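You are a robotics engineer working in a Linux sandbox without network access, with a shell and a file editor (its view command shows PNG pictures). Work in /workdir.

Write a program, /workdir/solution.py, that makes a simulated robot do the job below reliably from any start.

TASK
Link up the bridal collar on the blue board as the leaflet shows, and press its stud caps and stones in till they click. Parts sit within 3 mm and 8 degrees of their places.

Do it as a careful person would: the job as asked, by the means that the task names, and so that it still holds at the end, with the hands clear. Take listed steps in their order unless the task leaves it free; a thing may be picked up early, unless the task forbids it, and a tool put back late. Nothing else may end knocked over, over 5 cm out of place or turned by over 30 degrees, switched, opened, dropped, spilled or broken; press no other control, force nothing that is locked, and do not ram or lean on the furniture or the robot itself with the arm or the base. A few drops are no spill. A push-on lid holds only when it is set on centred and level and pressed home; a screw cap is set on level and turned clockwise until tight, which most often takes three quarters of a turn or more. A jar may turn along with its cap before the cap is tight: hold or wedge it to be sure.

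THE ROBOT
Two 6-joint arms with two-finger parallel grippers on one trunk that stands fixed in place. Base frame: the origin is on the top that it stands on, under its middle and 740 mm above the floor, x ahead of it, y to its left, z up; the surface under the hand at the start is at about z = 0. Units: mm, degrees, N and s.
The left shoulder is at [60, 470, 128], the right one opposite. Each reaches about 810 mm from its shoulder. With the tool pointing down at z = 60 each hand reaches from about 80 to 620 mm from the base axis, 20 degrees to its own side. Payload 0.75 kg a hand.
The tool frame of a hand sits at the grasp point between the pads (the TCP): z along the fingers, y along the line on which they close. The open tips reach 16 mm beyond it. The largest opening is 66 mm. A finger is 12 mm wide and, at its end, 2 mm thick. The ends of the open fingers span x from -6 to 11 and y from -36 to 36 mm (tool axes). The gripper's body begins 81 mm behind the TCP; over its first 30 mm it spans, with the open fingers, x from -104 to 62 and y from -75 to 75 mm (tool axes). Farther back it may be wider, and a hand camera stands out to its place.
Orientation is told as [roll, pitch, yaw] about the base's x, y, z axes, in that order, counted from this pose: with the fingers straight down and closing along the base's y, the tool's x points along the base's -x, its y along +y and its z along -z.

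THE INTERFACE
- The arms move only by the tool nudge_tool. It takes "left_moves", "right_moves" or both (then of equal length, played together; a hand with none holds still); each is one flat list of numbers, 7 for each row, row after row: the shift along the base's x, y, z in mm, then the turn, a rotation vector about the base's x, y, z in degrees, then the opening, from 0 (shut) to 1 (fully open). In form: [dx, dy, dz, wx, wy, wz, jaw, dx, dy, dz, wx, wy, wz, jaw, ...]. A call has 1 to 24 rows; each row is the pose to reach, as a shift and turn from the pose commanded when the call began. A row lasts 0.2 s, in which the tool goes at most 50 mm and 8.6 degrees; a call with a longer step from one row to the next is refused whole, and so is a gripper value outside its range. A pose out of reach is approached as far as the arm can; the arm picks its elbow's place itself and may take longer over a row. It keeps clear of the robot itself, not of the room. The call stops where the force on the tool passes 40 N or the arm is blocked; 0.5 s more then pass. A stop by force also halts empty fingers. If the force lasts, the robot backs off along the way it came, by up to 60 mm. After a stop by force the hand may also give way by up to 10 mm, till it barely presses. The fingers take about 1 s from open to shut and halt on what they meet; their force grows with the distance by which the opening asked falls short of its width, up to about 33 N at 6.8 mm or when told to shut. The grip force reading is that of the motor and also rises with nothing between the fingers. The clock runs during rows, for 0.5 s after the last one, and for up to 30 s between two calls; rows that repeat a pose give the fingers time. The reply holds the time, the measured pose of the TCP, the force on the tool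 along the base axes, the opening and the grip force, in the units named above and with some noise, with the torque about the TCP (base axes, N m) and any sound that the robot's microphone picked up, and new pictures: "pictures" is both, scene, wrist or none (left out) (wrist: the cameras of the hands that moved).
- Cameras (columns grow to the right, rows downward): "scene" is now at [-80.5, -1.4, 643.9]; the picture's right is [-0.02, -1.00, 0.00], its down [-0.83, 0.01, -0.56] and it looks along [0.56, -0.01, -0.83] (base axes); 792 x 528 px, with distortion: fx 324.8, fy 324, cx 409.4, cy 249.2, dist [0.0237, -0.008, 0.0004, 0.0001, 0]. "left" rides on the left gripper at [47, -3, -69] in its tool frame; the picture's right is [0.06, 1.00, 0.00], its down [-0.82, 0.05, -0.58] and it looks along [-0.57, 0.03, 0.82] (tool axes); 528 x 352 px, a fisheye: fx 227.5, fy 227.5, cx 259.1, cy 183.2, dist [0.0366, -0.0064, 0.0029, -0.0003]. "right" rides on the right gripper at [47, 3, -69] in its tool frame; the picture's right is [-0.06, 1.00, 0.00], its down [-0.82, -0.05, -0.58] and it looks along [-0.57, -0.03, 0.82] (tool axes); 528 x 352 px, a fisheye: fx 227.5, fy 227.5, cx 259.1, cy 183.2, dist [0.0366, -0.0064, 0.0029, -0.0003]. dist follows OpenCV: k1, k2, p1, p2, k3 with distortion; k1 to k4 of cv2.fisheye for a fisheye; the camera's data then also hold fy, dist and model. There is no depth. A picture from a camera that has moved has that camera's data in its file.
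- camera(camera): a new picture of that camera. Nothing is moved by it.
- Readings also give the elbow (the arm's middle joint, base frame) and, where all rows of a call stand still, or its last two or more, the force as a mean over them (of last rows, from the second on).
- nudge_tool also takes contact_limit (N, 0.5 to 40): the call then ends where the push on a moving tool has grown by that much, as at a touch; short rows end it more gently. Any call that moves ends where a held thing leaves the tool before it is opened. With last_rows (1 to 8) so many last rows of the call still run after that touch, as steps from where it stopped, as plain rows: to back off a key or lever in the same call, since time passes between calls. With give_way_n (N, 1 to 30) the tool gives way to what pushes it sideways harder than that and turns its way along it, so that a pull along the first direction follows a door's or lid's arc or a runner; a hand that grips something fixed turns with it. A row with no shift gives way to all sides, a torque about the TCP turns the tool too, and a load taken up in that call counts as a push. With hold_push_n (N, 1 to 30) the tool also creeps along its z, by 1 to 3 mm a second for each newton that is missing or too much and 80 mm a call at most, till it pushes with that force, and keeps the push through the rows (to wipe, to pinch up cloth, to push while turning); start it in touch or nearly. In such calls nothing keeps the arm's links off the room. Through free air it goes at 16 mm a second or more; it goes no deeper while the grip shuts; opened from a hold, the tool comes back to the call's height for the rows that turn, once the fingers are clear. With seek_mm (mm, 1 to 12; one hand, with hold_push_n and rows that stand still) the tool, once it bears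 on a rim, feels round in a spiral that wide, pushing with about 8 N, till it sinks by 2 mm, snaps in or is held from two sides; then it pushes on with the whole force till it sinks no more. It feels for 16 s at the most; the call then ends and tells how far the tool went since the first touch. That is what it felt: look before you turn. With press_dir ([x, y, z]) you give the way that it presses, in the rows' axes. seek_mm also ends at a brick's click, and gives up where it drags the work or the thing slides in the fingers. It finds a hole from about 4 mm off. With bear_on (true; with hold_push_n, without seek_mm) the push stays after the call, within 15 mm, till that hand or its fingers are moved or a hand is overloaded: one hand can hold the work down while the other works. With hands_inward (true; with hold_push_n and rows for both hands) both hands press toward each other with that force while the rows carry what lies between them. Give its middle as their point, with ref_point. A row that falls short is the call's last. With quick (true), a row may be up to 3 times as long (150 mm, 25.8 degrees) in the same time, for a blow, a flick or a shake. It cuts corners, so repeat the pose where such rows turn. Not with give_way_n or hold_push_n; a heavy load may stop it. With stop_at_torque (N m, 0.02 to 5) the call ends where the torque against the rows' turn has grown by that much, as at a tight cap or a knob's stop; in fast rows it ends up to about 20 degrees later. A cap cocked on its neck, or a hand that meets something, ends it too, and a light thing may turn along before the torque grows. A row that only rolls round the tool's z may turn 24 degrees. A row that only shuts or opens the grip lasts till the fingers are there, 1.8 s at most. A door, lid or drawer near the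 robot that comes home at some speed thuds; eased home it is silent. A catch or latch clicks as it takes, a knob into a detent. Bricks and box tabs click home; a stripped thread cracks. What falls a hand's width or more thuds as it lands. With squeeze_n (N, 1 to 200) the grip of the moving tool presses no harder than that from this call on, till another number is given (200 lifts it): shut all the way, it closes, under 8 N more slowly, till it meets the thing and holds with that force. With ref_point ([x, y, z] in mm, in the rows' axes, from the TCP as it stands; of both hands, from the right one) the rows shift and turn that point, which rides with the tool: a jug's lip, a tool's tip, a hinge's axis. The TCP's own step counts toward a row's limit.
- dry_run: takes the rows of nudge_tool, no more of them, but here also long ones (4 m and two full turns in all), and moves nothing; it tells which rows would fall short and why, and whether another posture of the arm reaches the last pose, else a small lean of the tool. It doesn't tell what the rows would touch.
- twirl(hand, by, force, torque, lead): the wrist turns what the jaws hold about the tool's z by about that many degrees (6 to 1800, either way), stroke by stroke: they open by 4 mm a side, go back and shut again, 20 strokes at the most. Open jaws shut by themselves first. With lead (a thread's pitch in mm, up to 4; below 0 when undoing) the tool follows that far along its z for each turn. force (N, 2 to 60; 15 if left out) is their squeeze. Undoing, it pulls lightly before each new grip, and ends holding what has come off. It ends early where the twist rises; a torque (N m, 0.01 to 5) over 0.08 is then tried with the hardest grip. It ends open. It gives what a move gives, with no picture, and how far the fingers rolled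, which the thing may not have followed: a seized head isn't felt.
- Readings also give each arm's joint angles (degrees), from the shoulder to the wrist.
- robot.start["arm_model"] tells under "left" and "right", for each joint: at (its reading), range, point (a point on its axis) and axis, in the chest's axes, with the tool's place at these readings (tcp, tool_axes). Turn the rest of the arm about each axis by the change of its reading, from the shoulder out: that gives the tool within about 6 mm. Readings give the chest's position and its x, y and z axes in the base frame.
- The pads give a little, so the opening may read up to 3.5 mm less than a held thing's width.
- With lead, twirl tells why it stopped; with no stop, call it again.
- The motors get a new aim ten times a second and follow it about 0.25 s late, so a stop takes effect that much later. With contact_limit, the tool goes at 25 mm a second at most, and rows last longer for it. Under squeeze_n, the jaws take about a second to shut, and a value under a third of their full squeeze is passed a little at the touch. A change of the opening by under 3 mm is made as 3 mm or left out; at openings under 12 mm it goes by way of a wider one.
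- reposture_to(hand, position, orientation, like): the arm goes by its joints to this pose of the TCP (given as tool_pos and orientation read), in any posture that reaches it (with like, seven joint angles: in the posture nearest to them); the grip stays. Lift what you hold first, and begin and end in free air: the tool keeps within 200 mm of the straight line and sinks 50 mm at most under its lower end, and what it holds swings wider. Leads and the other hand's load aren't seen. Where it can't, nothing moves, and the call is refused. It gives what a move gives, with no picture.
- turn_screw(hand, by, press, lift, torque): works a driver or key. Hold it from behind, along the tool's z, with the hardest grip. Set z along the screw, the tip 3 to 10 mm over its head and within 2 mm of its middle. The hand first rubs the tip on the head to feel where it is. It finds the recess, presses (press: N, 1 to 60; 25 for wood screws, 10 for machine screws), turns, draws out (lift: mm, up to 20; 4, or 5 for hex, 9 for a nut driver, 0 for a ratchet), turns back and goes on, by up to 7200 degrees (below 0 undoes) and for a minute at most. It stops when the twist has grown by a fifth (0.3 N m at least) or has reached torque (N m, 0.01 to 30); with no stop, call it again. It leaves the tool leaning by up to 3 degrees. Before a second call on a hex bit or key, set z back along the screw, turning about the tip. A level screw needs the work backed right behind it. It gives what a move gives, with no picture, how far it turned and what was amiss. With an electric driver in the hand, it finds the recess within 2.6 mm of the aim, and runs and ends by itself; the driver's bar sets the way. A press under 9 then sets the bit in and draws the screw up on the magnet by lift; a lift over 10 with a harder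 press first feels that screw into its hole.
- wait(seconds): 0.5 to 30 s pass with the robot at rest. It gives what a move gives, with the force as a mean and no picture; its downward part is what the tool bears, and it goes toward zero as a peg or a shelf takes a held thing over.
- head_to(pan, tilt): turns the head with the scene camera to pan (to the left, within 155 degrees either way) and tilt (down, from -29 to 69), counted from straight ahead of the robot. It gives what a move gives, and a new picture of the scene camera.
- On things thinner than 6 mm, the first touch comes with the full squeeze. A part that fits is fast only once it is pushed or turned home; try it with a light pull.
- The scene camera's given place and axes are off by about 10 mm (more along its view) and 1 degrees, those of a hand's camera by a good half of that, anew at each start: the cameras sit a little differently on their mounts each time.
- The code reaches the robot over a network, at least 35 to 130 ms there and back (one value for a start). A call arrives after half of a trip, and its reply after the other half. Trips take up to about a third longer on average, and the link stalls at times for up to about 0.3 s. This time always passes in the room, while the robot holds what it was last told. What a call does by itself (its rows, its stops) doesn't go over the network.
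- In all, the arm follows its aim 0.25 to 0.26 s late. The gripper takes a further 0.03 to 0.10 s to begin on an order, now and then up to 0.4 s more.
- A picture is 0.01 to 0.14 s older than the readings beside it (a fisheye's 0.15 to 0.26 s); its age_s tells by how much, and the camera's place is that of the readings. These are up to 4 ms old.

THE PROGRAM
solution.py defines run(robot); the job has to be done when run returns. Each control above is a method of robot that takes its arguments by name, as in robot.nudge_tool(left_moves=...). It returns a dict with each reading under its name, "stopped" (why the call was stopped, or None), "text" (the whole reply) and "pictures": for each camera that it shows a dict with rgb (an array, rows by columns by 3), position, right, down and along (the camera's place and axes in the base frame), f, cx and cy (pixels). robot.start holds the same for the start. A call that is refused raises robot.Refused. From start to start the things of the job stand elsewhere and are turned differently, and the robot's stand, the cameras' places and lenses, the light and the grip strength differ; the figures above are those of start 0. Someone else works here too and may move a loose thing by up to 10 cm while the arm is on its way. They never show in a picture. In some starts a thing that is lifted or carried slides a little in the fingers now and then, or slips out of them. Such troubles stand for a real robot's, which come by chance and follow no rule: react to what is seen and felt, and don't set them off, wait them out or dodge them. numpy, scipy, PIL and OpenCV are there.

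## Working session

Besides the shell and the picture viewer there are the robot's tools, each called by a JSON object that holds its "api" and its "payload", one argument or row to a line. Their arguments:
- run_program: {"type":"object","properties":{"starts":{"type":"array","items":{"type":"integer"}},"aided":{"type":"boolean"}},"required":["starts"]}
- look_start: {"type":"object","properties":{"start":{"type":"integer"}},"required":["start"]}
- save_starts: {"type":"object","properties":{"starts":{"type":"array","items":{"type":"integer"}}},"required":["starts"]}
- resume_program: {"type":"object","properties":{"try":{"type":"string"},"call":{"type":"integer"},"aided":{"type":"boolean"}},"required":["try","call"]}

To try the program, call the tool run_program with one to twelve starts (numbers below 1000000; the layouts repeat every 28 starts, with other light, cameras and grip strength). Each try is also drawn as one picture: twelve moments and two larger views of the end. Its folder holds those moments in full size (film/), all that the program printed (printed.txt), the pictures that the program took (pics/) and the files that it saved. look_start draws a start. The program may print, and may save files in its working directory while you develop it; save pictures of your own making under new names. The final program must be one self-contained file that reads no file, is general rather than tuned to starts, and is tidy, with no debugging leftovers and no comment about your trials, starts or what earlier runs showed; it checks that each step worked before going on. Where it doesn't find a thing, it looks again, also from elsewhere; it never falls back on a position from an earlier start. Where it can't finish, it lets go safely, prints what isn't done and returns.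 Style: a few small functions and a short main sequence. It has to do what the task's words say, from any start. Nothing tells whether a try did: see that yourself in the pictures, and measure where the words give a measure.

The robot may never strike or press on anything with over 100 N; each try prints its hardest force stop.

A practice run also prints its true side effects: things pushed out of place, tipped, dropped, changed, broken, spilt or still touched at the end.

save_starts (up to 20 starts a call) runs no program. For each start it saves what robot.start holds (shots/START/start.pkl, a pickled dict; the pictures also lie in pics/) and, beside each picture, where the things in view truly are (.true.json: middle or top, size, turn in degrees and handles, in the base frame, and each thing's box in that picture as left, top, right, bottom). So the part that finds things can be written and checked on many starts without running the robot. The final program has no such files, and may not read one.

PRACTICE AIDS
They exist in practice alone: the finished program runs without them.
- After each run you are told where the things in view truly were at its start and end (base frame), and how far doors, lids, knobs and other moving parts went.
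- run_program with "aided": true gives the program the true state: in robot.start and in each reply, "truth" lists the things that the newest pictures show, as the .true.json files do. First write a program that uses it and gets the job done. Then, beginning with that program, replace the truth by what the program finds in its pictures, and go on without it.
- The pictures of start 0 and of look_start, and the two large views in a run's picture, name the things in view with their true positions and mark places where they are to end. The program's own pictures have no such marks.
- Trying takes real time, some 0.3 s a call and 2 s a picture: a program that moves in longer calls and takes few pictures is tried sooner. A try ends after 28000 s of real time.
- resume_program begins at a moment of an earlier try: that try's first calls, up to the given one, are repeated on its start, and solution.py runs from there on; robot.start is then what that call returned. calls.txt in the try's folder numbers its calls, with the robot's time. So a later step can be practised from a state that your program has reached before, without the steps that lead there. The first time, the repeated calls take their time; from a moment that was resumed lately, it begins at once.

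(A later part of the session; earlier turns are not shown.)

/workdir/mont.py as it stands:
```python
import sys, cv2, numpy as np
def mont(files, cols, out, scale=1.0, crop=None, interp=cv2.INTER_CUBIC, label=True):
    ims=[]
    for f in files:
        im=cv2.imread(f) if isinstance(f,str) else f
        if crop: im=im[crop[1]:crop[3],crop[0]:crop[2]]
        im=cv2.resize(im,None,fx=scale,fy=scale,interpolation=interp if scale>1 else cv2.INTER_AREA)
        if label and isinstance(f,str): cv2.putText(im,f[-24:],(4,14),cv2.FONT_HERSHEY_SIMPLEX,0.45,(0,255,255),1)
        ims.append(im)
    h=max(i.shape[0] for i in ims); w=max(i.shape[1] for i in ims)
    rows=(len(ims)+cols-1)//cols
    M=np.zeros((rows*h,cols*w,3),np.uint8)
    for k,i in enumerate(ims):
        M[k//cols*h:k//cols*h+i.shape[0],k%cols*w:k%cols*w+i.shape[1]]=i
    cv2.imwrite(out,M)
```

View /workdir/v/a.png

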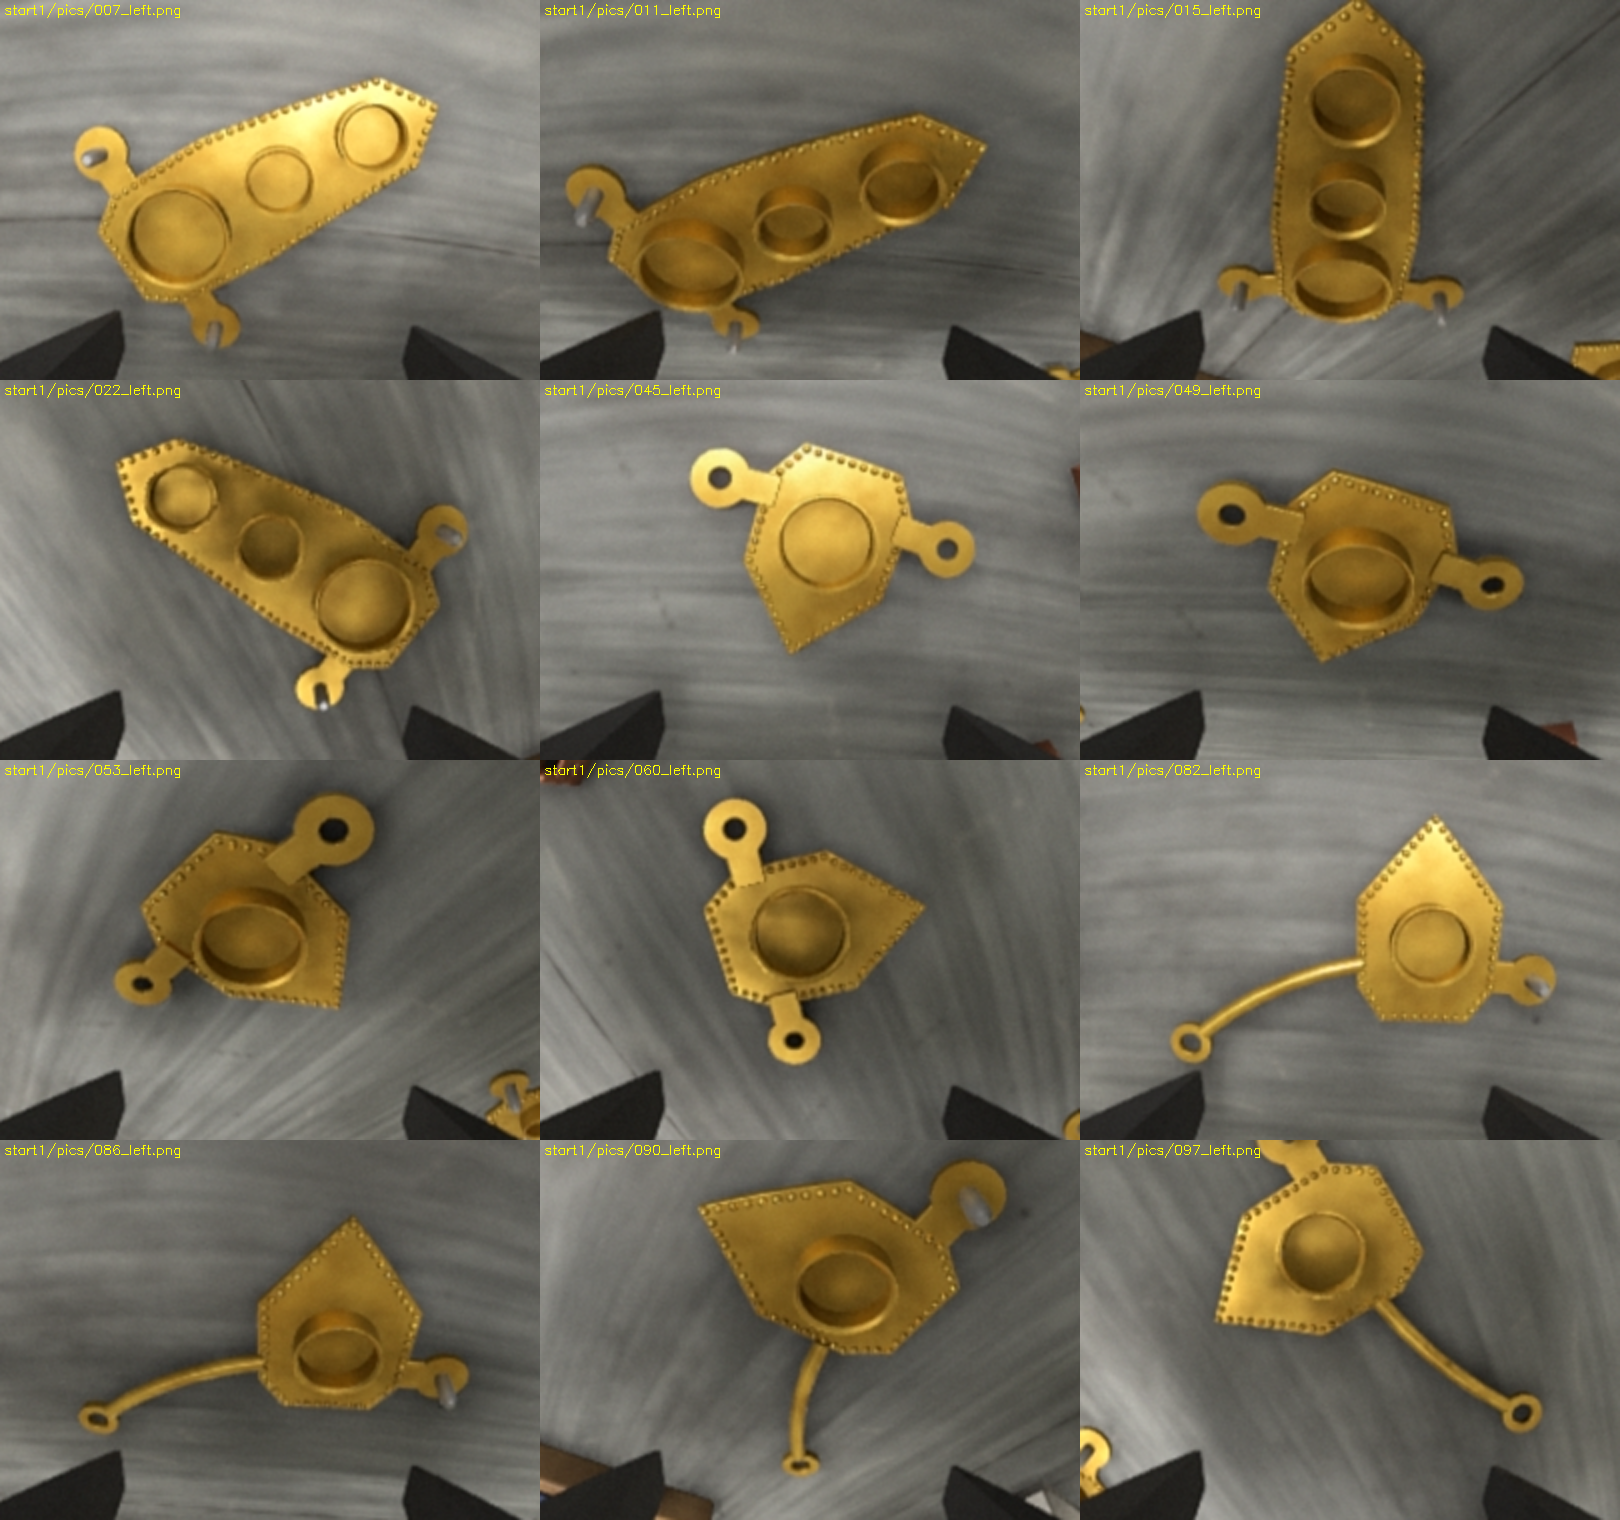

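View /workdir/v/b.png

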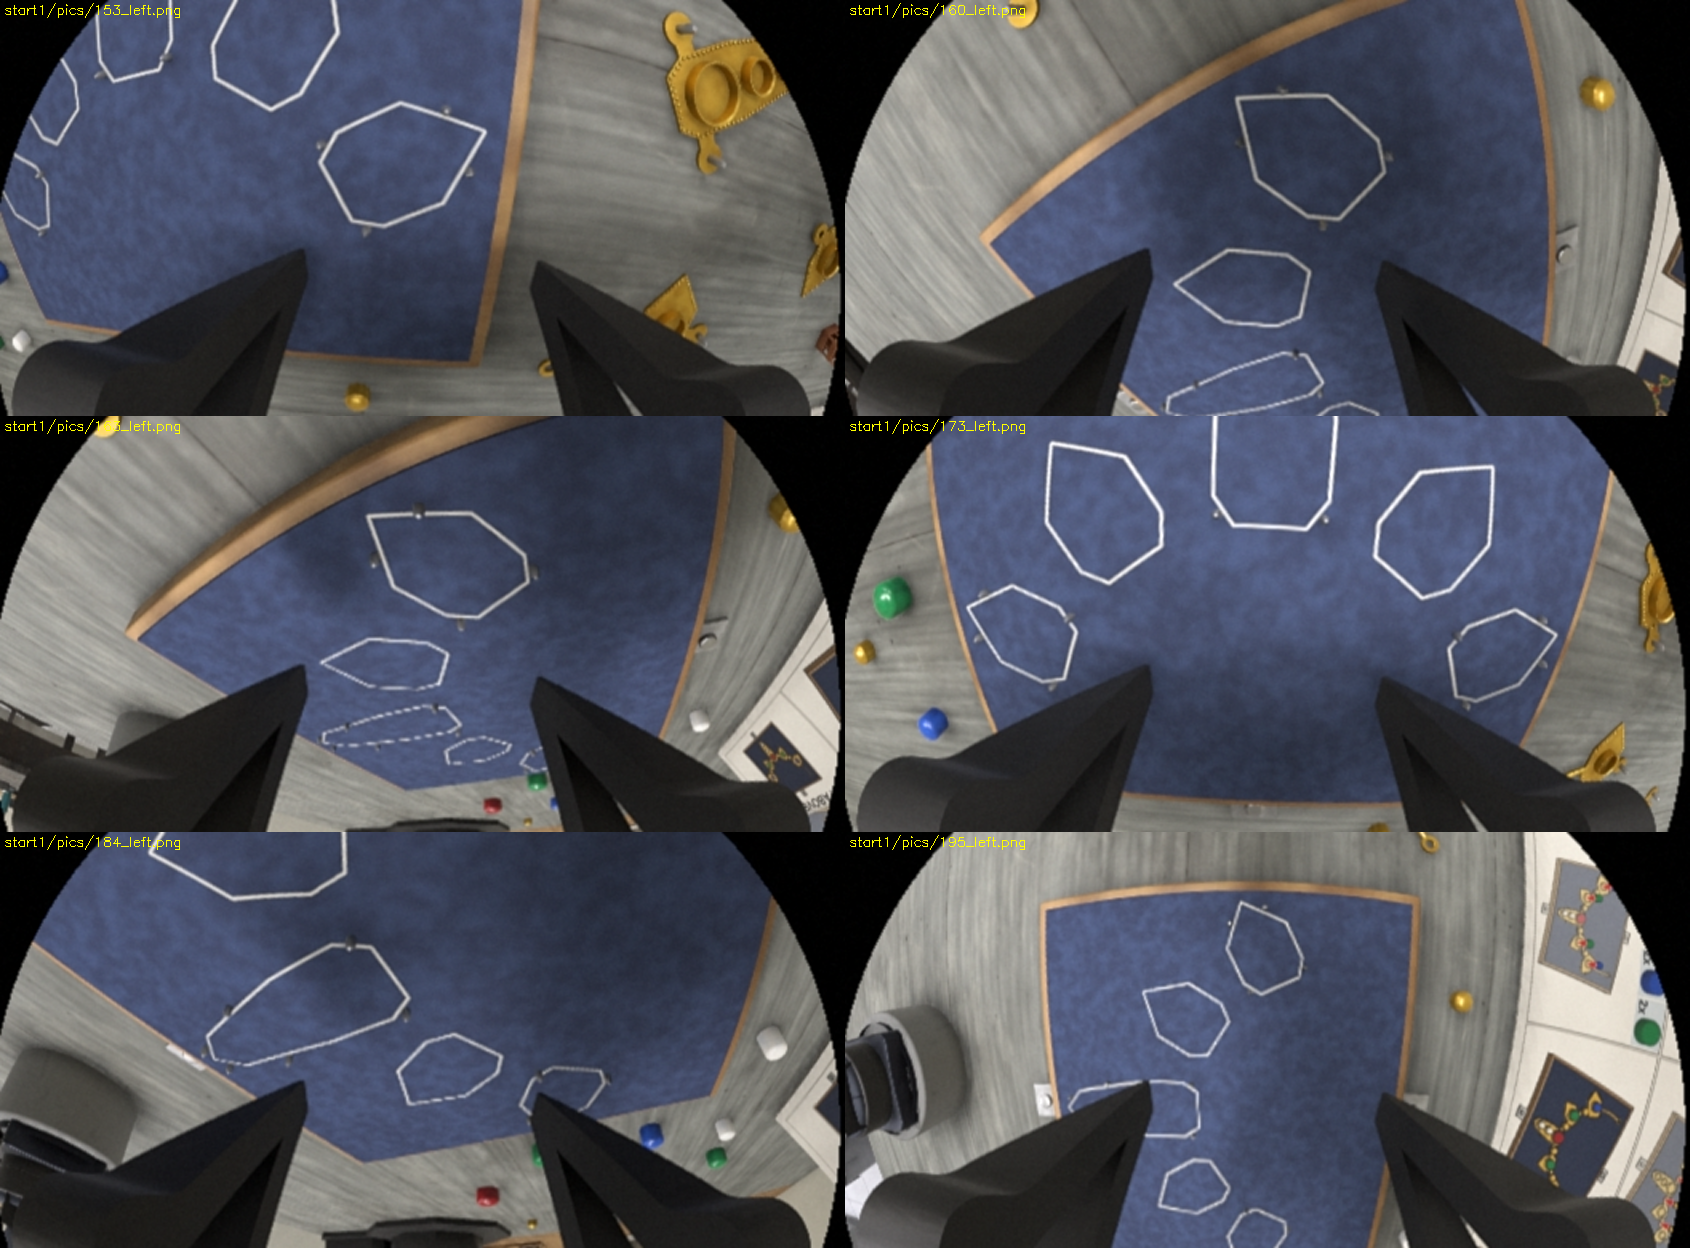

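```bash
cd /workdir; cat > geo.py <<'E'
import numpy as np, cv2, json, pickle, glob
from scipy.spatial.transform import Rotation as Rot
from scipy.optimize import least_squares
from scipy import ndimage as ndi
def load(path):
    c=json.load(open(path[:-4]+'.json')); c['rgb']=cv2.imread(path)[:,:,::-1].copy(); c['path']=path
    return c
def campose(c):
    R=np.array([c['right'],c['down'],c['along']],float).T
    u,s,v=np.linalg.svd(R); T=np.eye(4); T[:3,:3]=u@v; T[:3,3]=c['position']; return T
def inv(T):
    I=np.eye(4); I[:3,:3]=T[:3,:3].T; I[:3,3]=-T[:3,:3].T@T[:3,3]; return I
def app(T,P): return np.asarray(P)@T[:3,:3].T+T[:3,3]
def mk(t=(0,0,0),w=(0,0,0)):
    T=np.eye(4); T[:3,:3]=Rot.from_rotvec(w,degrees=True).as_matrix(); T[:3,3]=t; return T
def proj(c,P):
    k=c['dist']
    if c['model']=='fisheye':
        r=np.hypot(P[...,0],P[...,1])+1e-9; th=np.arctan2(r,P[...,2]); t2=th*th
        s=th*(1+t2*(k[0]+t2*(k[1]+t2*(k[2]+t2*k[3]))))/r
        return np.stack([c['f']*s*P[...,0]+c['cx'],c['fy']*s*P[...,1]+c['cy']],-1)
    x=P[...,0]/P[...,2]; y=P[...,1]/P[...,2]; r2=x*x+y*y; s=1+r2*(k[0]+r2*(k[1]+r2*k[4]))
    return np.stack([c['f']*(x*s+2*k[2]*x*y+k[3]*(r2+2*x*x))+c['cx'],c['fy']*(y*s+k[2]*(r2+2*y*y)+2*k[3]*x*y)+c['cy']],-1)
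def rays(c,uv):
    uv=np.asarray(uv,float).reshape(-1,1,2); K=np.array([[c['f'],0,c['cx']],[0,c['fy'],c['cy']],[0,0,1]]); D=np.array(c['dist'],float)
    n=(cv2.fisheye.undistortPoints(uv,K,D) if c['model']=='fisheye' else cv2.undistortPoints(uv,K,D)).reshape(-1,2)
    d=np.c_[n,np.ones(len(n))]; return d/np.linalg.norm(d,axis=1)[:,None]
def ortho(c,Tco,x0,x1,y0,y1,z,s):
    """image with x to the right, y up"""
    xs=np.arange(x0,x1,1/s); ys=np.arange(y1,y0,-1/s); X,Y=np.meshgrid(xs,ys)
    uv=proj(c,app(Tco,np.stack([X,Y,0*X+z],-1))).astype(np.float32)
    return cv2.remap(c['rgb'],uv[...,0],uv[...,1],cv2.INTER_CUBIC)
def grid(im,x0,x1,y0,y1,s,step=10):
    im=im.copy()
    for x in np.arange(np.ceil(x0/step)*step,x1,step):
        cv2.putText(im,str(int(x)),(int((x-x0)*s)-8,10),0,0.35,(255,0,0))
        for y in np.arange(np.ceil(y0/step)*step,y1,step): cv2.circle(im,(int(round((x-x0)*s)),int(round((y1-y)*s))),1,(255,0,0),-1)
    for y in np.arange(np.ceil(y0/step)*step,y1,step): cv2.putText(im,str(int(y)),(0,int((y1-y)*s)+4),0,0.35,(255,0,0))
    return im
def save(p,rgb): cv2.imwrite(p,np.ascontiguousarray(rgb[:,:,::-1]))
E
python3 -c "
from geo import *
from mont import *
p='runs/005_start1/pics/'
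c=load(p+'193_left.png')
T=inv(campose(c))@mk((280,-30,12),(0,0,-90))
save('v/a.png',grid(ortho(c,T,-140,140,-115,115,0,4),-140,140,-115,115,4))
mont([p+f'{i:03d}_right.png' for i in (245,253,262,271,279,248,257,265,274,282)],5,'v/b.png',4,(220,20,310,160))
for i in range(0,28,3):
    d=pickle.load(open(f'shots/{i}/start.pkl','rb'))
    print([(d['pictures'][s]['cx'],d['pictures'][s]['cy'],d['pictures'][s]['fy'],d['pictures'][s]['dist']) for s in ('left','right')])
"
```

```text
[(259.1, 183.2, 227.5, array([ 0.0366, -0.0064,  0.0029, -0.0003])), (259.1, 183.2, 227.5, array([ 0.0366, -0.0064,  0.0029, -0.0003]))]
[(259.1, 183.2, 227.5, array([ 0.0366, -0.0064,  0.0029, -0.0003])), (259.1, 183.2, 227.5, array([ 0.0366, -0.0064,  0.0029, -0.0003]))]
[(259.1, 183.2, 227.5, array([ 0.0366, -0.0064,  0.0029, -0.0003])), (259.1, 183.2, 227.5, array([ 0.0366, -0.0064,  0.0029, -0.0003]))]
[(259.1, 183.2, 227.5, array([ 0.0366, -0.0064,  0.0029, -0.0003])), (259.1, 183.2, 227.5, array([ 0.0366, -0.0064,  0.0029, -0.0003]))]
[(259.1, 183.2, 227.5, array([ 0.0366, -0.0064,  0.0029, -0.0003])), (259.1, 183.2, 227.5, array([ 0.0366, -0.0064,  0.0029, -0.0003]))]
[(259.1, 183.2, 227.5, array([ 0.0366, -0.0064,  0.0029, -0.0003])), (259.1, 183.2, 227.5, array([ 0.0366, -0.0064,  0.0029, -0.0003]))]
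[(259.1, 183.2, 227.5, array([ 0.0366, -0.0064,  0.0029, -0.0003])), (259.1, 183.2, 227.5, array([ 0.0366, -0.0064,  0.0029, -0.0003]))]
[(259.1, 183.2, 227.5, array([ 0.0366, -0.0064,  0.0029, -0.0003])), (259.1, 183.2, 227.5, array([ 0.0366, -0.0064,  0.0029, -0.0003]))]
[(259.1, 183.2, 227.5, array([ 0.0366, -0.0064,  0.0029, -0.0003])), (259.1, 183.2, 227.5, array([ 0.0366, -0.0064,  0.0029, -0.0003]))]
[(259.1, 183.2, 227.5, array([ 0.0366, -0.0064,  0.0029, -0.0003])), (259.1, 183.2, 227.5, array([ 0.0366, -0.0064,  0.0029, -0.0003]))]
```

View /workdir/v/a.png

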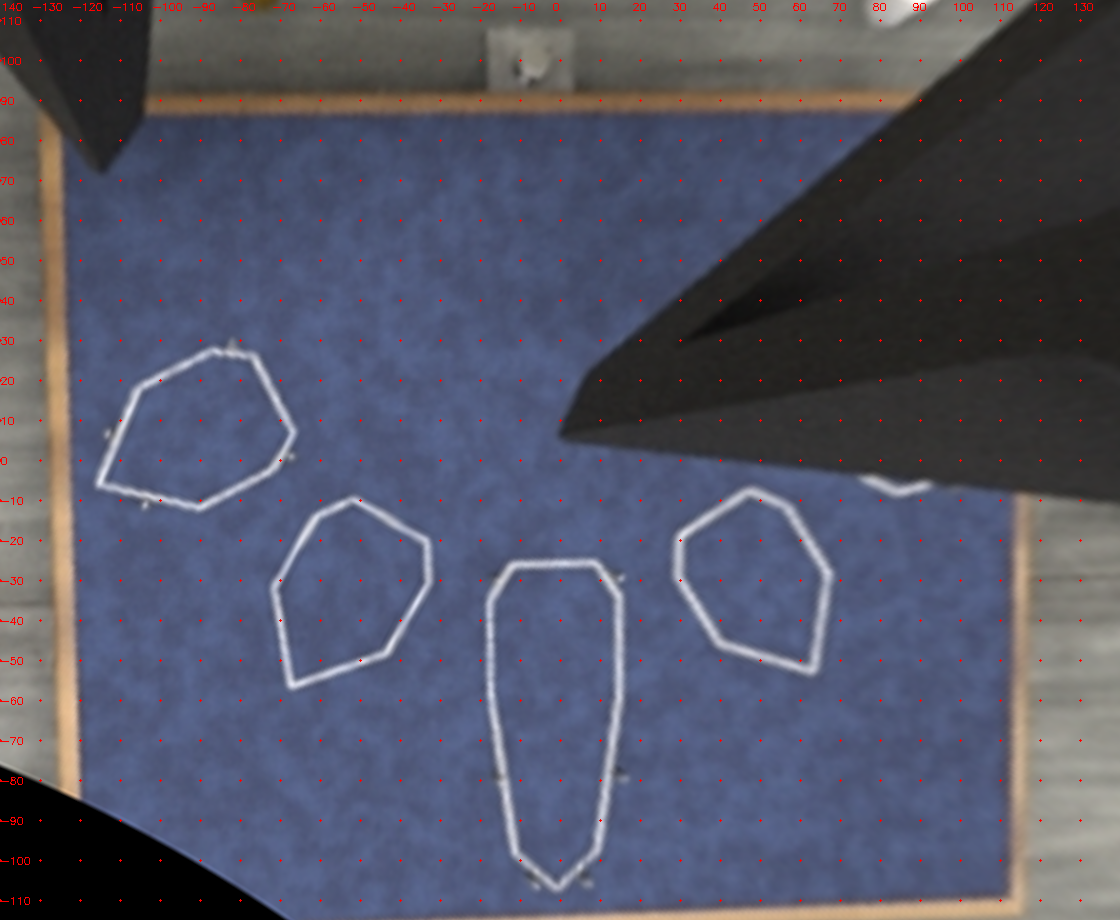

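View /workdir/v/b.png

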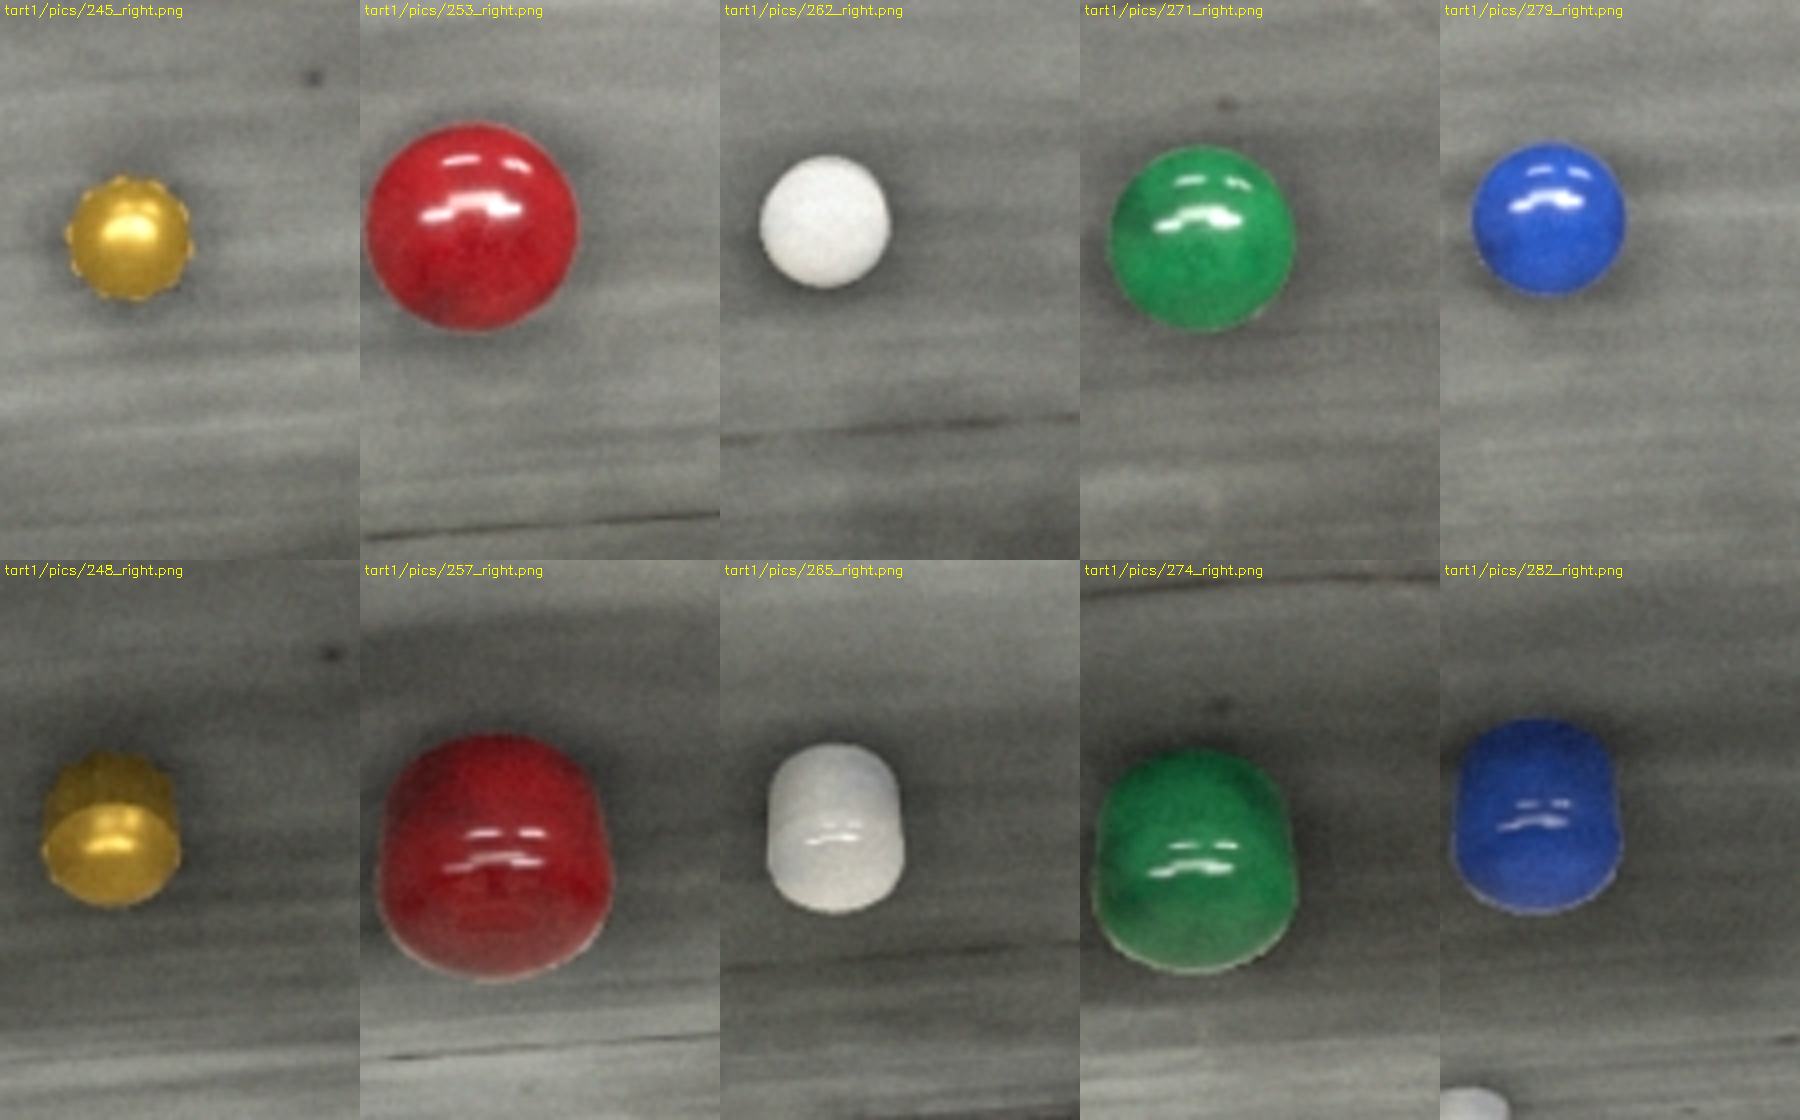

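```bash
cd /workdir; cat > ba_board.py <<'E'
from geo import *
import sys
p='runs/005_start1/pics/'
files=sorted(f for f in glob.glob(p+'*.png') if 153<=int(f[-12:].split('/')[-1].split('_')[0] if False else f.split('/')[-1][:3])<=240 and 'scene' not in f)
C=[load(f) for f in files]
def rel(P):
    P=np.array(P,float)-(-3,-12.5); a=np.radians(-1.3); return P@np.array([[np.cos(a),np.sin(a)],[-np.sin(a),np.cos(a)]])
link=rel([(-52,-9.5),(-33.5,-20),(-32.5,-30),(-43.5,-48),(-67,-56.5),(-71.5,-31.5),(-61,-14)])
end=rel([(-87,27.5),(-76.5,26),(-66.5,7),(-72,-2),(-90,-11.5),(-115.5,-6),(-105,18)])
x0=np.r_[10.5,-13,16.3,-22,16.3,-45,10.2,-85.5,-94.5,link.ravel(),end.ravel(),99,-99,118]
def polys(x):
    h=x[:8].reshape(4,2); pend=np.r_[h,[[0,x[8]]],h[::-1]*(-1,1)]
    l=x[9:23].reshape(7,2); e=x[23:37].reshape(7,2)
    felt=np.array([(x[39],x[37]),(x[39],x[38]),(-x[39],x[38]),(-x[39],x[37])])
    return [pend,l,l*(-1,1),e,e*(-1,1),felt]
N=[[max(2,int(np.linalg.norm(a-b)/(2 if k<5 else 6))) for a,b in zip(P,np.roll(P,-1,0))] for k,P in enumerate(polys(x0))]
def samples(x):
    S=[];D=[];K=[]
    for k,P in enumerate(polys(x)):
        for a,b,n in zip(P,np.roll(P,-1,0),N[k]):
            L=np.linalg.norm(b-a); t=np.linspace(1.5/L,1-1.5/L,n)[:,None]; S.append(a+(b-a)*t); D.append(np.tile((b-a)/L,(n,1))); K+=[k]*n
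    S=np.concatenate(S);D=np.concatenate(D)
    return np.c_[S,0*S[:,0]],np.c_[D,0*D[:,0]],np.array(K)
def upd(T,d): return mk(d[:3],d[3:])@T
def measure(c,T,x,w):
    S,D,K=samples(x); uv=proj(c,app(T,S)); t=proj(c,app(T,S+0.1*D))-uv; t/=np.linalg.norm(t,axis=1)[:,None]; n=np.c_[t[:,1],-t[:,0]]
    s=np.arange(-w-4,w+4.01,0.25); Q=uv[:,None]+n[:,None]*s[None,:,None]
    im=c['rgb'].astype(np.float32)
    pr=np.stack([ndi.map_coordinates(im[...,i],[Q[...,1],Q[...,0]],order=1,mode='constant') for i in range(3)],-1)
    g=pr[...,0]; ridge=ndi.gaussian_filter1d(g,4,axis=1)-ndi.gaussian_filter1d(g,12,axis=1)
    ch=pr[...,0]-pr[...,2]; edge=np.abs(ndi.gaussian_filter1d(ch,4,axis=1,order=1))*8
    f=np.where((K==5)[:,None],edge,ridge); f[:,:16]=0; f[:,-16:]=0
    i=f.argmax(1).clip(1,len(s)-2); r=np.arange(len(i)); a,b,cc=f[r,i-1],f[r,i],f[r,i+1]
    off=s[i]+0.25*0.5*(a-cc)/(a-2*b+cc-1e-9)
    ok=(b>10)&(np.abs(off)<w-0.3)&(pr.sum(-1).min(1)>60)&(app(T,S)[:,2]>10)
    ok&=(pr[...,2]-pr[...,0]).max(1)>12
    return ok,uv+n*off[:,None],n
if __name__=='__main__':
    B=mk((280-12.5,-30+3,12),(0,0,-90+1.3))
    Ts=[]
    for c in C:
        T=inv(campose(c))@B
        im=c['rgb'].astype(np.float32); g=im[...,0]
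        m=(cv2.GaussianBlur(g,(0,0),0.7)-cv2.medianBlur(c['rgb'][...,0].copy(),11)>25)&(cv2.medianBlur(c['rgb'][...,2].copy(),11).astype(int)-cv2.medianBlur(c['rgb'][...,0].copy(),11)>12)
        dt=ndi.distance_transform_edt(~m); S,D,K=samples(x0); S=S[K<5]
        best=None
        for dx in (-8,0,8):
          for dy in (-8,0,8):
            T0=T@mk((dx,dy,0))
            def f(d):
                uv=proj(c,app(upd(T0,d),S)); return np.r_[ndi.map_coordinates(dt,[uv[:,1],uv[:,0]],order=1,mode='constant',cval=12).clip(0,12),d*0.1]
            r=least_squares(f,np.zeros(6),loss='cauchy',f_scale=3,diff_step=None,x_scale=1,max_nfev=30)
            if best is None or r.cost<best[0]: best=(r.cost,upd(T0,r.x))
        Ts.append(best[1])
    x=x0.copy()
    for it,w in enumerate((6,4,3,2,2,2)):
        M=[measure(c,T,x,w) for c,T in zip(C,Ts)]
        def res(i,T,x):
            ok,q,n=M[i]; S,_,K=samples(x); return (((proj(C[i],app(T,S))-q)*n).sum(1)*np.where(K==5,0.4,1))[ok]
        for gn in range(3):
            nx=len(x); H=np.zeros((nx+6*len(C),)*2); g=np.zeros(len(H)); rs=[]
            for i,T in enumerate(Ts):
                r=res(i,T,x); rs.append(r)
                J=np.stack([(res(i,T,x+np.eye(nx)[k]*1e-3)-r)/1e-3 for k in range(nx)]+[(res(i,upd(T,np.eye(6)[k]*1e-3),x)-r)/1e-3 for k in range(6)],1)
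                W=1/(1+(r/(0.15*w))**2); idx=np.r_[:nx,nx+6*i:nx+6*i+6]
                H[np.ix_(idx,idx)]+=J.T@(J*W[:,None]); g[idx]+=J.T@(W*r)
            H+=np.eye(len(H))*1e-3; H[39,39]+=1e8; 
            v=np.zeros(len(H)); v[37]=v[38]=1; H+=1e8*np.outer(v,v)
            d=-np.linalg.solve(H,g); x+=d[:nx]; Ts=[upd(T,d[nx+6*i:nx+6*i+6]) for i,T in enumerate(Ts)]
        print(w,[(len(r),round(1.48*np.median(np.abs(r)),2)) for r in rs] if it in(0,5) else '')
    np.set_printoptions(precision=2,suppress=True,linewidth=200)
    for P in polys(x): print(P.tolist().__repr__()[:0],P.round(2).tolist())
    pickle.dump((x,files,Ts),open('ba_board.pkl','wb'))
    for c,T in zip(C,Ts):
        W=campose(c)@T; print(c['path'][-13:],W[:3,3],Rot.from_matrix(W[:3,:3]).as_euler('zyx',degrees=True),np.array(c['position']))
E
time python3 ba_board.py
```

```text
6 [(264, np.float64(0.09)), (316, np.float64(0.09)), (421, np.float64(0.13)), (395, np.float64(0.16)), (360, np.float64(0.16)), (374, np.float64(0.08)), (359, np.float64(0.09)), (304, np.float64(0.09)), (274, np.float64(0.12)), (311, np.float64(0.15)), (307, np.float64(0.14)), (330, np.float64(0.11)), (400, np.float64(0.08)), (446, np.float64(0.14)), (399, np.float64(0.08)), (208, np.float64(0.07)), (312, np.float64(0.11)), (420, np.float64(0.1)), (401, np.float64(0.16)), (332, np.float64(0.1)), (336, np.float64(0.08)), (330, np.float64(0.08)), (260, np.float64(0.14)), (251, np.float64(0.12)), (289, np.float64(0.13)), (256, np.float64(0.16)), (240, np.float64(1.93)), (399, np.float64(0.08))]
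4 
3 
2 
2 
2 [(268, np.float64(0.07)), (315, np.float64(0.08)), (416, np.float64(0.11)), (398, np.float64(0.16)), (346, np.float64(0.13)), (378, np.float64(0.07)), (361, np.float64(0.08)), (311, np.float64(0.09)), (271, np.float64(0.11)), (310, np.float64(0.14)), (305, np.float64(0.13)), (333, np.float64(0.1)), (400, np.float64(0.06)), (446, np.float64(0.11)), (397, np.float64(0.07)), (201, np.float64(0.07)), (307, np.float64(0.09)), (419, np.float64(0.1)), (395, np.float64(0.13)), (325, np.float64(0.09)), (344, np.float64(0.08)), (337, np.float64(0.08)), (261, np.float64(0.11)), (256, np.float64(0.11)), (290, np.float64(0.13)), (257, np.float64(0.13)), (146, np.float64(0.62)), (396, np.float64(0.07))]
 [[10.39, -10.63], [16.22, -19.2], [16.21, -43.11], [10.42, -83.15], [0.0, -92.61], [-10.42, -83.15], [-16.21, -43.11], [-16.22, -19.2], [-10.39, -10.63]]
 [[-49.4, 6.55], [-31.6, -4.57], [-31.24, -14.71], [-41.9, -31.76], [-65.77, -39.39], [-69.46, -14.61], [-58.8, 2.41]]
 [[49.4, 6.55], [31.6, -4.57], [31.24, -14.71], [41.9, -31.76], [65.77, -39.39], [69.46, -14.61], [58.8, 2.41]]
 [[-83.37, 43.13], [-73.31, 41.68], [-64.04, 22.95], [-69.33, 13.98], [-87.29, 5.15], [-111.55, 11.48], [-101.37, 34.4]]
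 [[83.37, 43.13], [73.31, 41.68], [64.04, 22.95], [69.33, 13.98], [87.29, 5.15], [111.55, 11.48], [101.37, 34.4]]
 [[118.0, 99.29], [118.0, -99.29], [-118.0, -99.29], [-118.0, 99.29]]
/153_left.png [262.17 -23.38  14.19] [-89.75  -1.35   1.11] [257.1  67.7 121.6]
/157_left.png [259.83 -31.83  14.7 ] [-89.65  -1.49   1.54] [260.3  77.7 124.2]
/160_left.png [251.68 -33.34  15.34] [-89.79  -2.16   1.65] [272.4  82.6 124.5]
/163_left.png [249.1  -30.22  14.29] [-90.26  -1.29   2.31] [293.4 116.8  99.3]
/167_left.png [255.22 -31.98  18.81] [-90.47  -0.63   1.05] [242.2 112.2 100.9]
/170_left.png [261.16 -23.1   14.74] [-89.79  -1.4    0.99] [223.   66.7 124. ]
/173_left.png [260.94 -28.84  15.92] [-89.24  -1.61   0.89] [238.  -32.6 123.2]
/177_left.png [257.72 -37.26  16.73] [-89.12  -1.78   1.42] [240.7 -21.  119.5]
/180_left.png [249.85 -38.42  18.47] [-89.17  -2.35   1.66] [252.9 -17.5 124.7]
/184_left.png [248.22 -35.84  18.14] [-89.93  -1.37   2.24] [273.1  16.  101.7]
/187_left.png [254.96 -37.04  20.51] [-90.19  -0.81   0.84] [220.4  12.2  98.6]
/190_left.png [259.7  -28.5   17.01] [-89.37  -1.58   0.73] [203.8 -33.  124.7]
/193_left.png [264.98 -27.57  14.18] [-88.81  -1.89   1.88] [274.7  40.9 205.2]
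/195_left.png [259.73 -34.01  14.81] [-88.59  -2.47   1.84] [278.3  27.6 207.6]
199_right.png [252.88 -40.32  21.46] [-89.59  -0.34  -0.96] [ 232.6 -147.7  218.3]
202_right.png [253.46 -38.2   17.48] [-89.47  -0.35  -0.87] [ 259.  -128.   121.9]
205_right.png [254.31 -36.87  17.85] [-89.48  -0.33  -0.63] [ 261.5 -139.4  123.2]
209_right.png [253.58 -34.88  18.61] [-89.52  -0.2   -0.47] [ 273.5 -142.6  125.1]
212_right.png [252.68 -35.29  16.88] [-89.39  -0.04  -0.29] [ 294.2 -176.9   96.6]
215_right.png [253.12 -36.61  17.35] [-89.53  -0.25  -0.62] [ 241.2 -172.   102.3]
218_right.png [252.13 -38.42  17.1 ] [-89.47  -0.35  -0.85] [ 224.2 -126.7  123.3]
222_right.png [253.64 -33.73  18.19] [-89.5   -0.46  -0.87] [238.9 -27.2 122.7]
225_right.png [254.25 -31.55  18.7 ] [-89.53  -0.32  -0.56] [241.5 -39.6 119.8]
228_right.png [253.51 -30.11  19.31] [-89.56  -0.24  -0.57] [254.  -41.8 123.6]
232_right.png [252.94 -30.98  17.89] [-89.35  -0.2   -0.44] [273.7 -76.8  98. ]
235_right.png [253.72 -32.24  18.07] [-89.56  -0.42  -0.57] [221.7 -73.1  98.2]
238_right.png [270.17   3.3  -40.08] [-93.46  67.53  24.03] [204.7 -26.8 124.1]
240_right.png [253.34 -40.69  22.2 ] [-89.56  -0.36  -0.92] [ 233.2 -149.5  216. ]
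real	0m19.713s
user	0m19.787s
sys	0m0.088s
```

```bash
cd /workdir; cat > armfit.py <<'E'
from geo import *
np.set_printoptions(precision=2,suppress=True,linewidth=200)
x,files,Ts=pickle.load(open('ba_board.pkl','rb'))
LOG=pickle.load(open('runs/005_start1/log.pkl','rb'))
AM=pickle.load(open('shots/1/start.pkl','rb'))['arm_model']
R0=np.diag([-1.,1,-1])
def tool(r,s):
    T=np.eye(4); T[:3,:3]=Rot.from_euler('xyz',r[s+'_orientation'],degrees=True).as_matrix()@R0; T[:3,3]=r[s+'_tool_pos']; return T
def about(p,a,deg):
    T=mk(w=np.array(a)*deg); T[:3,3]=p-T[:3,:3]@p; return T
def axes(m,q):
    T=np.eye(4); out=[]
    for j in (0,1,3,4,5,6):
        p=np.array(m['point'][j])+(0,0,128); a=np.array(m['axis'][j])
        out.append((app(T,p),T[:3,:3]@a)); T=T@about(p,a,q[j]-m['at'][j])
    return out,app(T,np.array(m['tcp'])+(0,0,128))
D=[]
for f,T in zip(files,Ts):
    if '238' in f: continue
    c=load(f); s='left' if 'left' in f else 'right'
    r=[l[3] for l in LOG if l[0]==s and l[3].get('pictures') and np.allclose(l[3]['pictures'][s]['position'],c['position'],atol=0.06)][0]
    ax,tcp=axes(AM[s],r[s+'_joint angles'])
    D.append((s,c,T,tool(r,s),ax,r))
    if len(D)%4==0: print(s,(inv(tool(r,s))@campose(c))[:3].ravel(),tcp-r[s+'_tool_pos'])
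def model(p,d,use):
    s,c,T,Tt,ax,r=d; k=0 if s=='left' else 1; a=p[5+k*18:5+k*18+18]
    E=np.eye(4); com=app(Tt,[0,0,-100])
    for j,(pt,an) in enumerate(ax):
        tau=np.cross(com-pt,[0,0,-1])@an/300
        E=E@about(pt,an,a[j]+use*a[12+j]*tau)
    return E@campose(c)@mk(a[6:9],a[9:12])
for use in (0,1):
    def f(p,show=False):
        B=mk(p[:3],(0,0,p[3])); out=[]
        for d in D:
            T=d[2].copy(); T[:3,3]*=1+p[4]/100
            W=model(p,d,use)@T; E=inv(B)@W
            tip=app(inv(W),d[3][:3,3]); e=app(E,tip)-tip; w=Rot.from_matrix(E[:3,:3]).as_rotvec(degrees=True)
            if show: print(d[1]['path'][-13:],e,w,d[5][d[0]+'_contact_force'])
            out+=[e/0.3,w/0.1]
        pri=np.tile(np.r_[[2]*6,[5]*3,[0.6]*3,[1]*6],2)
        return np.r_[np.concatenate(out),p[5:]/pri]
    r=least_squares(f,np.r_[255,-30,15,-90,0,np.zeros(36)])
    print(use,r.cost,r.x[:5]); print(r.x[5:].reshape(6,6)); print(np.sqrt(np.diag(np.linalg.inv(r.jac.T@r.jac)))[:5])
f(r.x,True)
E
python3 armfit.py
```

```text
left [  0.06  -0.82  -0.57  46.83   1.     0.05   0.03  -3.23   0.    -0.57   0.82 -68.97] [-0.24  0.27 -0.27]
left [  0.06  -0.82  -0.57  47.44   1.     0.05   0.03  -3.06  -0.    -0.58   0.82 -68.77] [ 0.39  0.02 -0.05]
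left [  0.06  -0.82  -0.57  47.41   1.     0.05   0.04  -2.69  -0.    -0.58   0.82 -68.89] [-0.41 -0.16 -0.58]
right [ -0.06  -0.82  -0.57  46.44   1.    -0.05  -0.03   2.86  -0.    -0.57   0.82 -68.95] [0.05 0.39 0.36]
right [ -0.06  -0.82  -0.57  46.78   1.    -0.05  -0.03   2.64  -0.    -0.58   0.82 -68.87] [-0.33  0.35  0.38]
right [ -0.06  -0.82  -0.57  47.24   1.    -0.05  -0.04   2.56   0.    -0.57   0.82 -68.86] [0.36 0.04 0.4 ]
0 78.53363238544685 [251.54 -30.31  18.02 -89.89   4.75]
[[-0.94 -0.38  0.06  2.44  0.28 -1.86]
 [-1.89 -7.12 -8.07 -0.61  0.1   0.15]
 [ 0.    0.    0.    0.    0.   -0.  ]
 [-0.06 -0.35  0.21  0.56 -0.42  0.08]
 [ 1.4   0.41 -2.88  0.21  0.08  0.07]
 [ 0.    0.    0.    0.    0.    0.  ]]
[0.5  0.3  0.65 0.06 0.11]
1 73.1626990111232 [251.5  -30.51  17.92 -89.93   4.73]
[[-0.92 -0.14 -0.72  2.44  0.22 -1.86]
 [-1.86 -6.88 -8.21 -0.6   0.08  0.16]
 [-0.   -0.11  0.82 -0.42 -0.86  0.01]
 [-0.07 -0.46 -0.01  0.55 -0.46  0.12]
 [ 1.41  0.39 -2.84  0.22  0.08  0.07]
 [ 0.    0.05  0.32 -0.36 -0.37 -0.  ]]
[0.65 0.42 0.87 0.07 0.12]
/153_left.png [-0.14 -0.23  0.35] [0.08 0.02 0.06] [-1.5, 0.8, 1.3]
/157_left.png [-0.04 -0.14  0.35] [-0.03 -0.03  0.05] [1.2, -1.6, 2.0]
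/160_left.png [-0.16 -0.21  0.19] [ 0.01  0.01 -0.01] [3.0, -6.4, -0.8]
/163_left.png [0.05 0.51 0.03] [ 0.16 -0.05  0.06] [0.8, -1.0, 2.0]
/167_left.png [-0.06  0.22 -0.38] [ 0.06 -0.02  0.03] [2.9, -4.8, 0.2]
/170_left.png [-0.22  0.2  -0.27] [0.07 0.03 0.08] [0.5, -1.6, 2.8]
/173_left.png [-0.09  0.05  0.25] [ 0.05 -0.    0.02] [2.5, -2.1, 3.4]
/177_left.png [0.29 0.02 0.33] [ 0.    0.02 -0.08] [1.6, -3.9, 2.8]
/180_left.png [ 0.17 -0.03  0.44] [-0.04  0.19 -0.03] [3.1, -10.6, -0.7]
/184_left.png [ 0.22  0.02 -0.24] [-0.08  0.09  0.03] [-1.3, -0.3, 2.1]
/187_left.png [-0.16  0.24 -0.43] [-0.07 -0.02 -0.02] [2.4, -9.1, -2.4]
/190_left.png [-0.02  0.33  0.29] [-0.02 -0.03  0.  ] [0.2, -2.0, 4.0]
/193_left.png [ 0.48 -0.53  0.82] [ 0.2  -0.08 -0.05] [-0.7, 1.2, 0.2]
/195_left.png [-0.18 -0.45 -1.69] [ 0.    0.19 -0.12] [2.4, -6.3, 2.4]
199_right.png [-0.11 -0.4  -0.11] [-0.   -0.08  0.03] [-1.4, -1.9, 1.7]
202_right.png [-0.3   0.1   0.42] [0.08 0.   0.01] [1.5, 1.4, 2.9]
205_right.png [ 0.26 -0.17 -0.08] [-0.   -0.01  0.02] [0.0, 1.6, 3.1]
209_right.png [ 0.09 -0.05  0.16] [ 0.03  0.03 -0.04] [2.4, 5.1, -0.7]
212_right.png [-0.3   0.06 -0.71] [ 0.08  0.07 -0.13] [-0.3, -0.9, 2.9]
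215_right.png [-0.13 -0.2  -0.07] [-0.04  0.03 -0.07] [0.0, -0.2, 1.9]
218_right.png [ 0.32  0.25 -0.36] [0.04 0.01 0.  ] [0.6, 0.4, 5.0]
222_right.png [-0.01  0.17 -0.25] [ 0.03 -0.03  0.06] [1.3, 1.6, 2.6]
225_right.png [-0.36 -0.08  0.04] [-0.16  0.03  0.05] [1.1, 2.9, 2.3]
228_right.png [-0.07 -0.    0.27] [-0.06 -0.12  0.01] [2.4, 9.5, -1.4]
232_right.png [ 0.07 -0.02  0.03] [ 0.06 -0.05 -0.02] [-1.1, -1.8, 2.7]
235_right.png [ 0.14  0.22 -0.1 ] [-0.06  0.05  0.01] [3.4, 6.4, -1.1]
240_right.png [0.25 0.13 0.73] [ 0.03 -0.04  0.04] [-0.1, 0.0, -4.2]
```

```bash
cd /workdir; cat > explib.py <<'E'
import numpy as np, pickle, cv2
from scipy.spatial.transform import Rotation as Rot
LOG=[]
class Arm:
    def __init__(s,robot,side):
        s.robot=robot; s.side=side; s.r=robot.start; s.jaw=1.
        s.p,s.R=s.pose()
    def pose(s):
        return np.array(s.r[s.side+'_tool_pos']), Rot.from_euler('xyz',s.r[s.side+'_orientation'],degrees=True)
    def path(s,poses,jaw=None,pic=None,tag='',**kw):
        if jaw is not None: s.jaw=jaw
        rows=[]
        for p,R in poses: rows+=list(p-s.p)+list((R*s.R.inv()).as_rotvec(degrees=True))+[s.jaw]
        if pic: kw['pictures']=pic
        s.r=s.robot.nudge_tool(**{s.side+'_moves':[float(x) for x in rows]},**kw)
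        s.p,s.R=poses[-1]
        LOG.append((s.side,tag,s.p.copy(),s.R.as_matrix(),s.r))
        extra=[l for l in s.r['text'].split('\n') if not l.startswith(('t:','left','right','chest','head','pictures'))]
        if extra: print(len(LOG),extra)
        return s.r
    def go(s,p,e=None,hold=0,**kw):
        p=np.array(p,float); R=s.R if e is None else e if isinstance(e,Rot) else Rot.from_euler('xyz',e,degrees=True)
        d=p-s.p; w=(R*s.R.inv()).as_rotvec(degrees=True)
        n=int(max(1,np.ceil(np.linalg.norm(d)/35),np.ceil(np.linalg.norm(w)/8)))
        return s.path([(s.p+d*i/n,Rot.from_rotvec(w*i/n,degrees=True)*s.R) for i in list(range(1,n+1))+[n]*hold],**kw)
E
cp explib.py solution.py; cat >> solution.py <<'E'
def run(robot):
    L=Arm(robot,'left'); R=Arm(robot,'right')
    L.go([200,250,150],[0,0,-60]); R.go([200,-300,150],[0,0,60])
    for A in (L,R):
        for j in (1,.75,.5,.3,.15,0,.5,1):
            A.go(A.p,jaw=j,hold=5,pic='wrist',tag='jaw')
    L.go([230,30,130],[0,0,0],jaw=.3)
    R.go([230,-170,140],[0,-45,90])
    R.go([230,-90,120],[0,-50,90],pic='wrist',hold=2)
    L.go([230,30,130],[0,0,-45],hold=2); robot.camera(camera='right')
    L.go([230,30,130],[0,0,-90],hold=2); robot.camera(camera='right')
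    L.go([230,30,130],[0,0,-90],jaw=0,hold=5); robot.camera(camera='right')
    L.go([230,30,130],[0,0,90],jaw=0.3,hold=5); robot.camera(camera='right')
    robot.camera(camera='scene')
    L.go([250,300,150],[0,0,0])
    R.go([250,-60,100],[0,0,60])
    P=np.array([250,-60,100.])
    for ax in (np.array([.42,.9,0]),np.array([.9,-.42,0]),np.array([0,0,1.])):
        for k in list(range(0,16,2))+list(range(16,-16,-2))+list(range(-16,1,2)):
            R.go(P+ax*k,tag='lin')
    for ax in (np.array([.42,.9,0]),np.array([.9,-.42,0]),np.array([0,0,1.])):
        R1=Rot.from_euler('z',60,degrees=True)
        for k in list(range(0,6))+list(range(6,-6,-1))+list(range(-6,1)):
            R.go(P,Rot.from_rotvec(ax*k*.5,degrees=True)*R1,tag='rot')
    pickle.dump(LOG,open('log.pkl','wb'))
E
```

```text
(no output)
```

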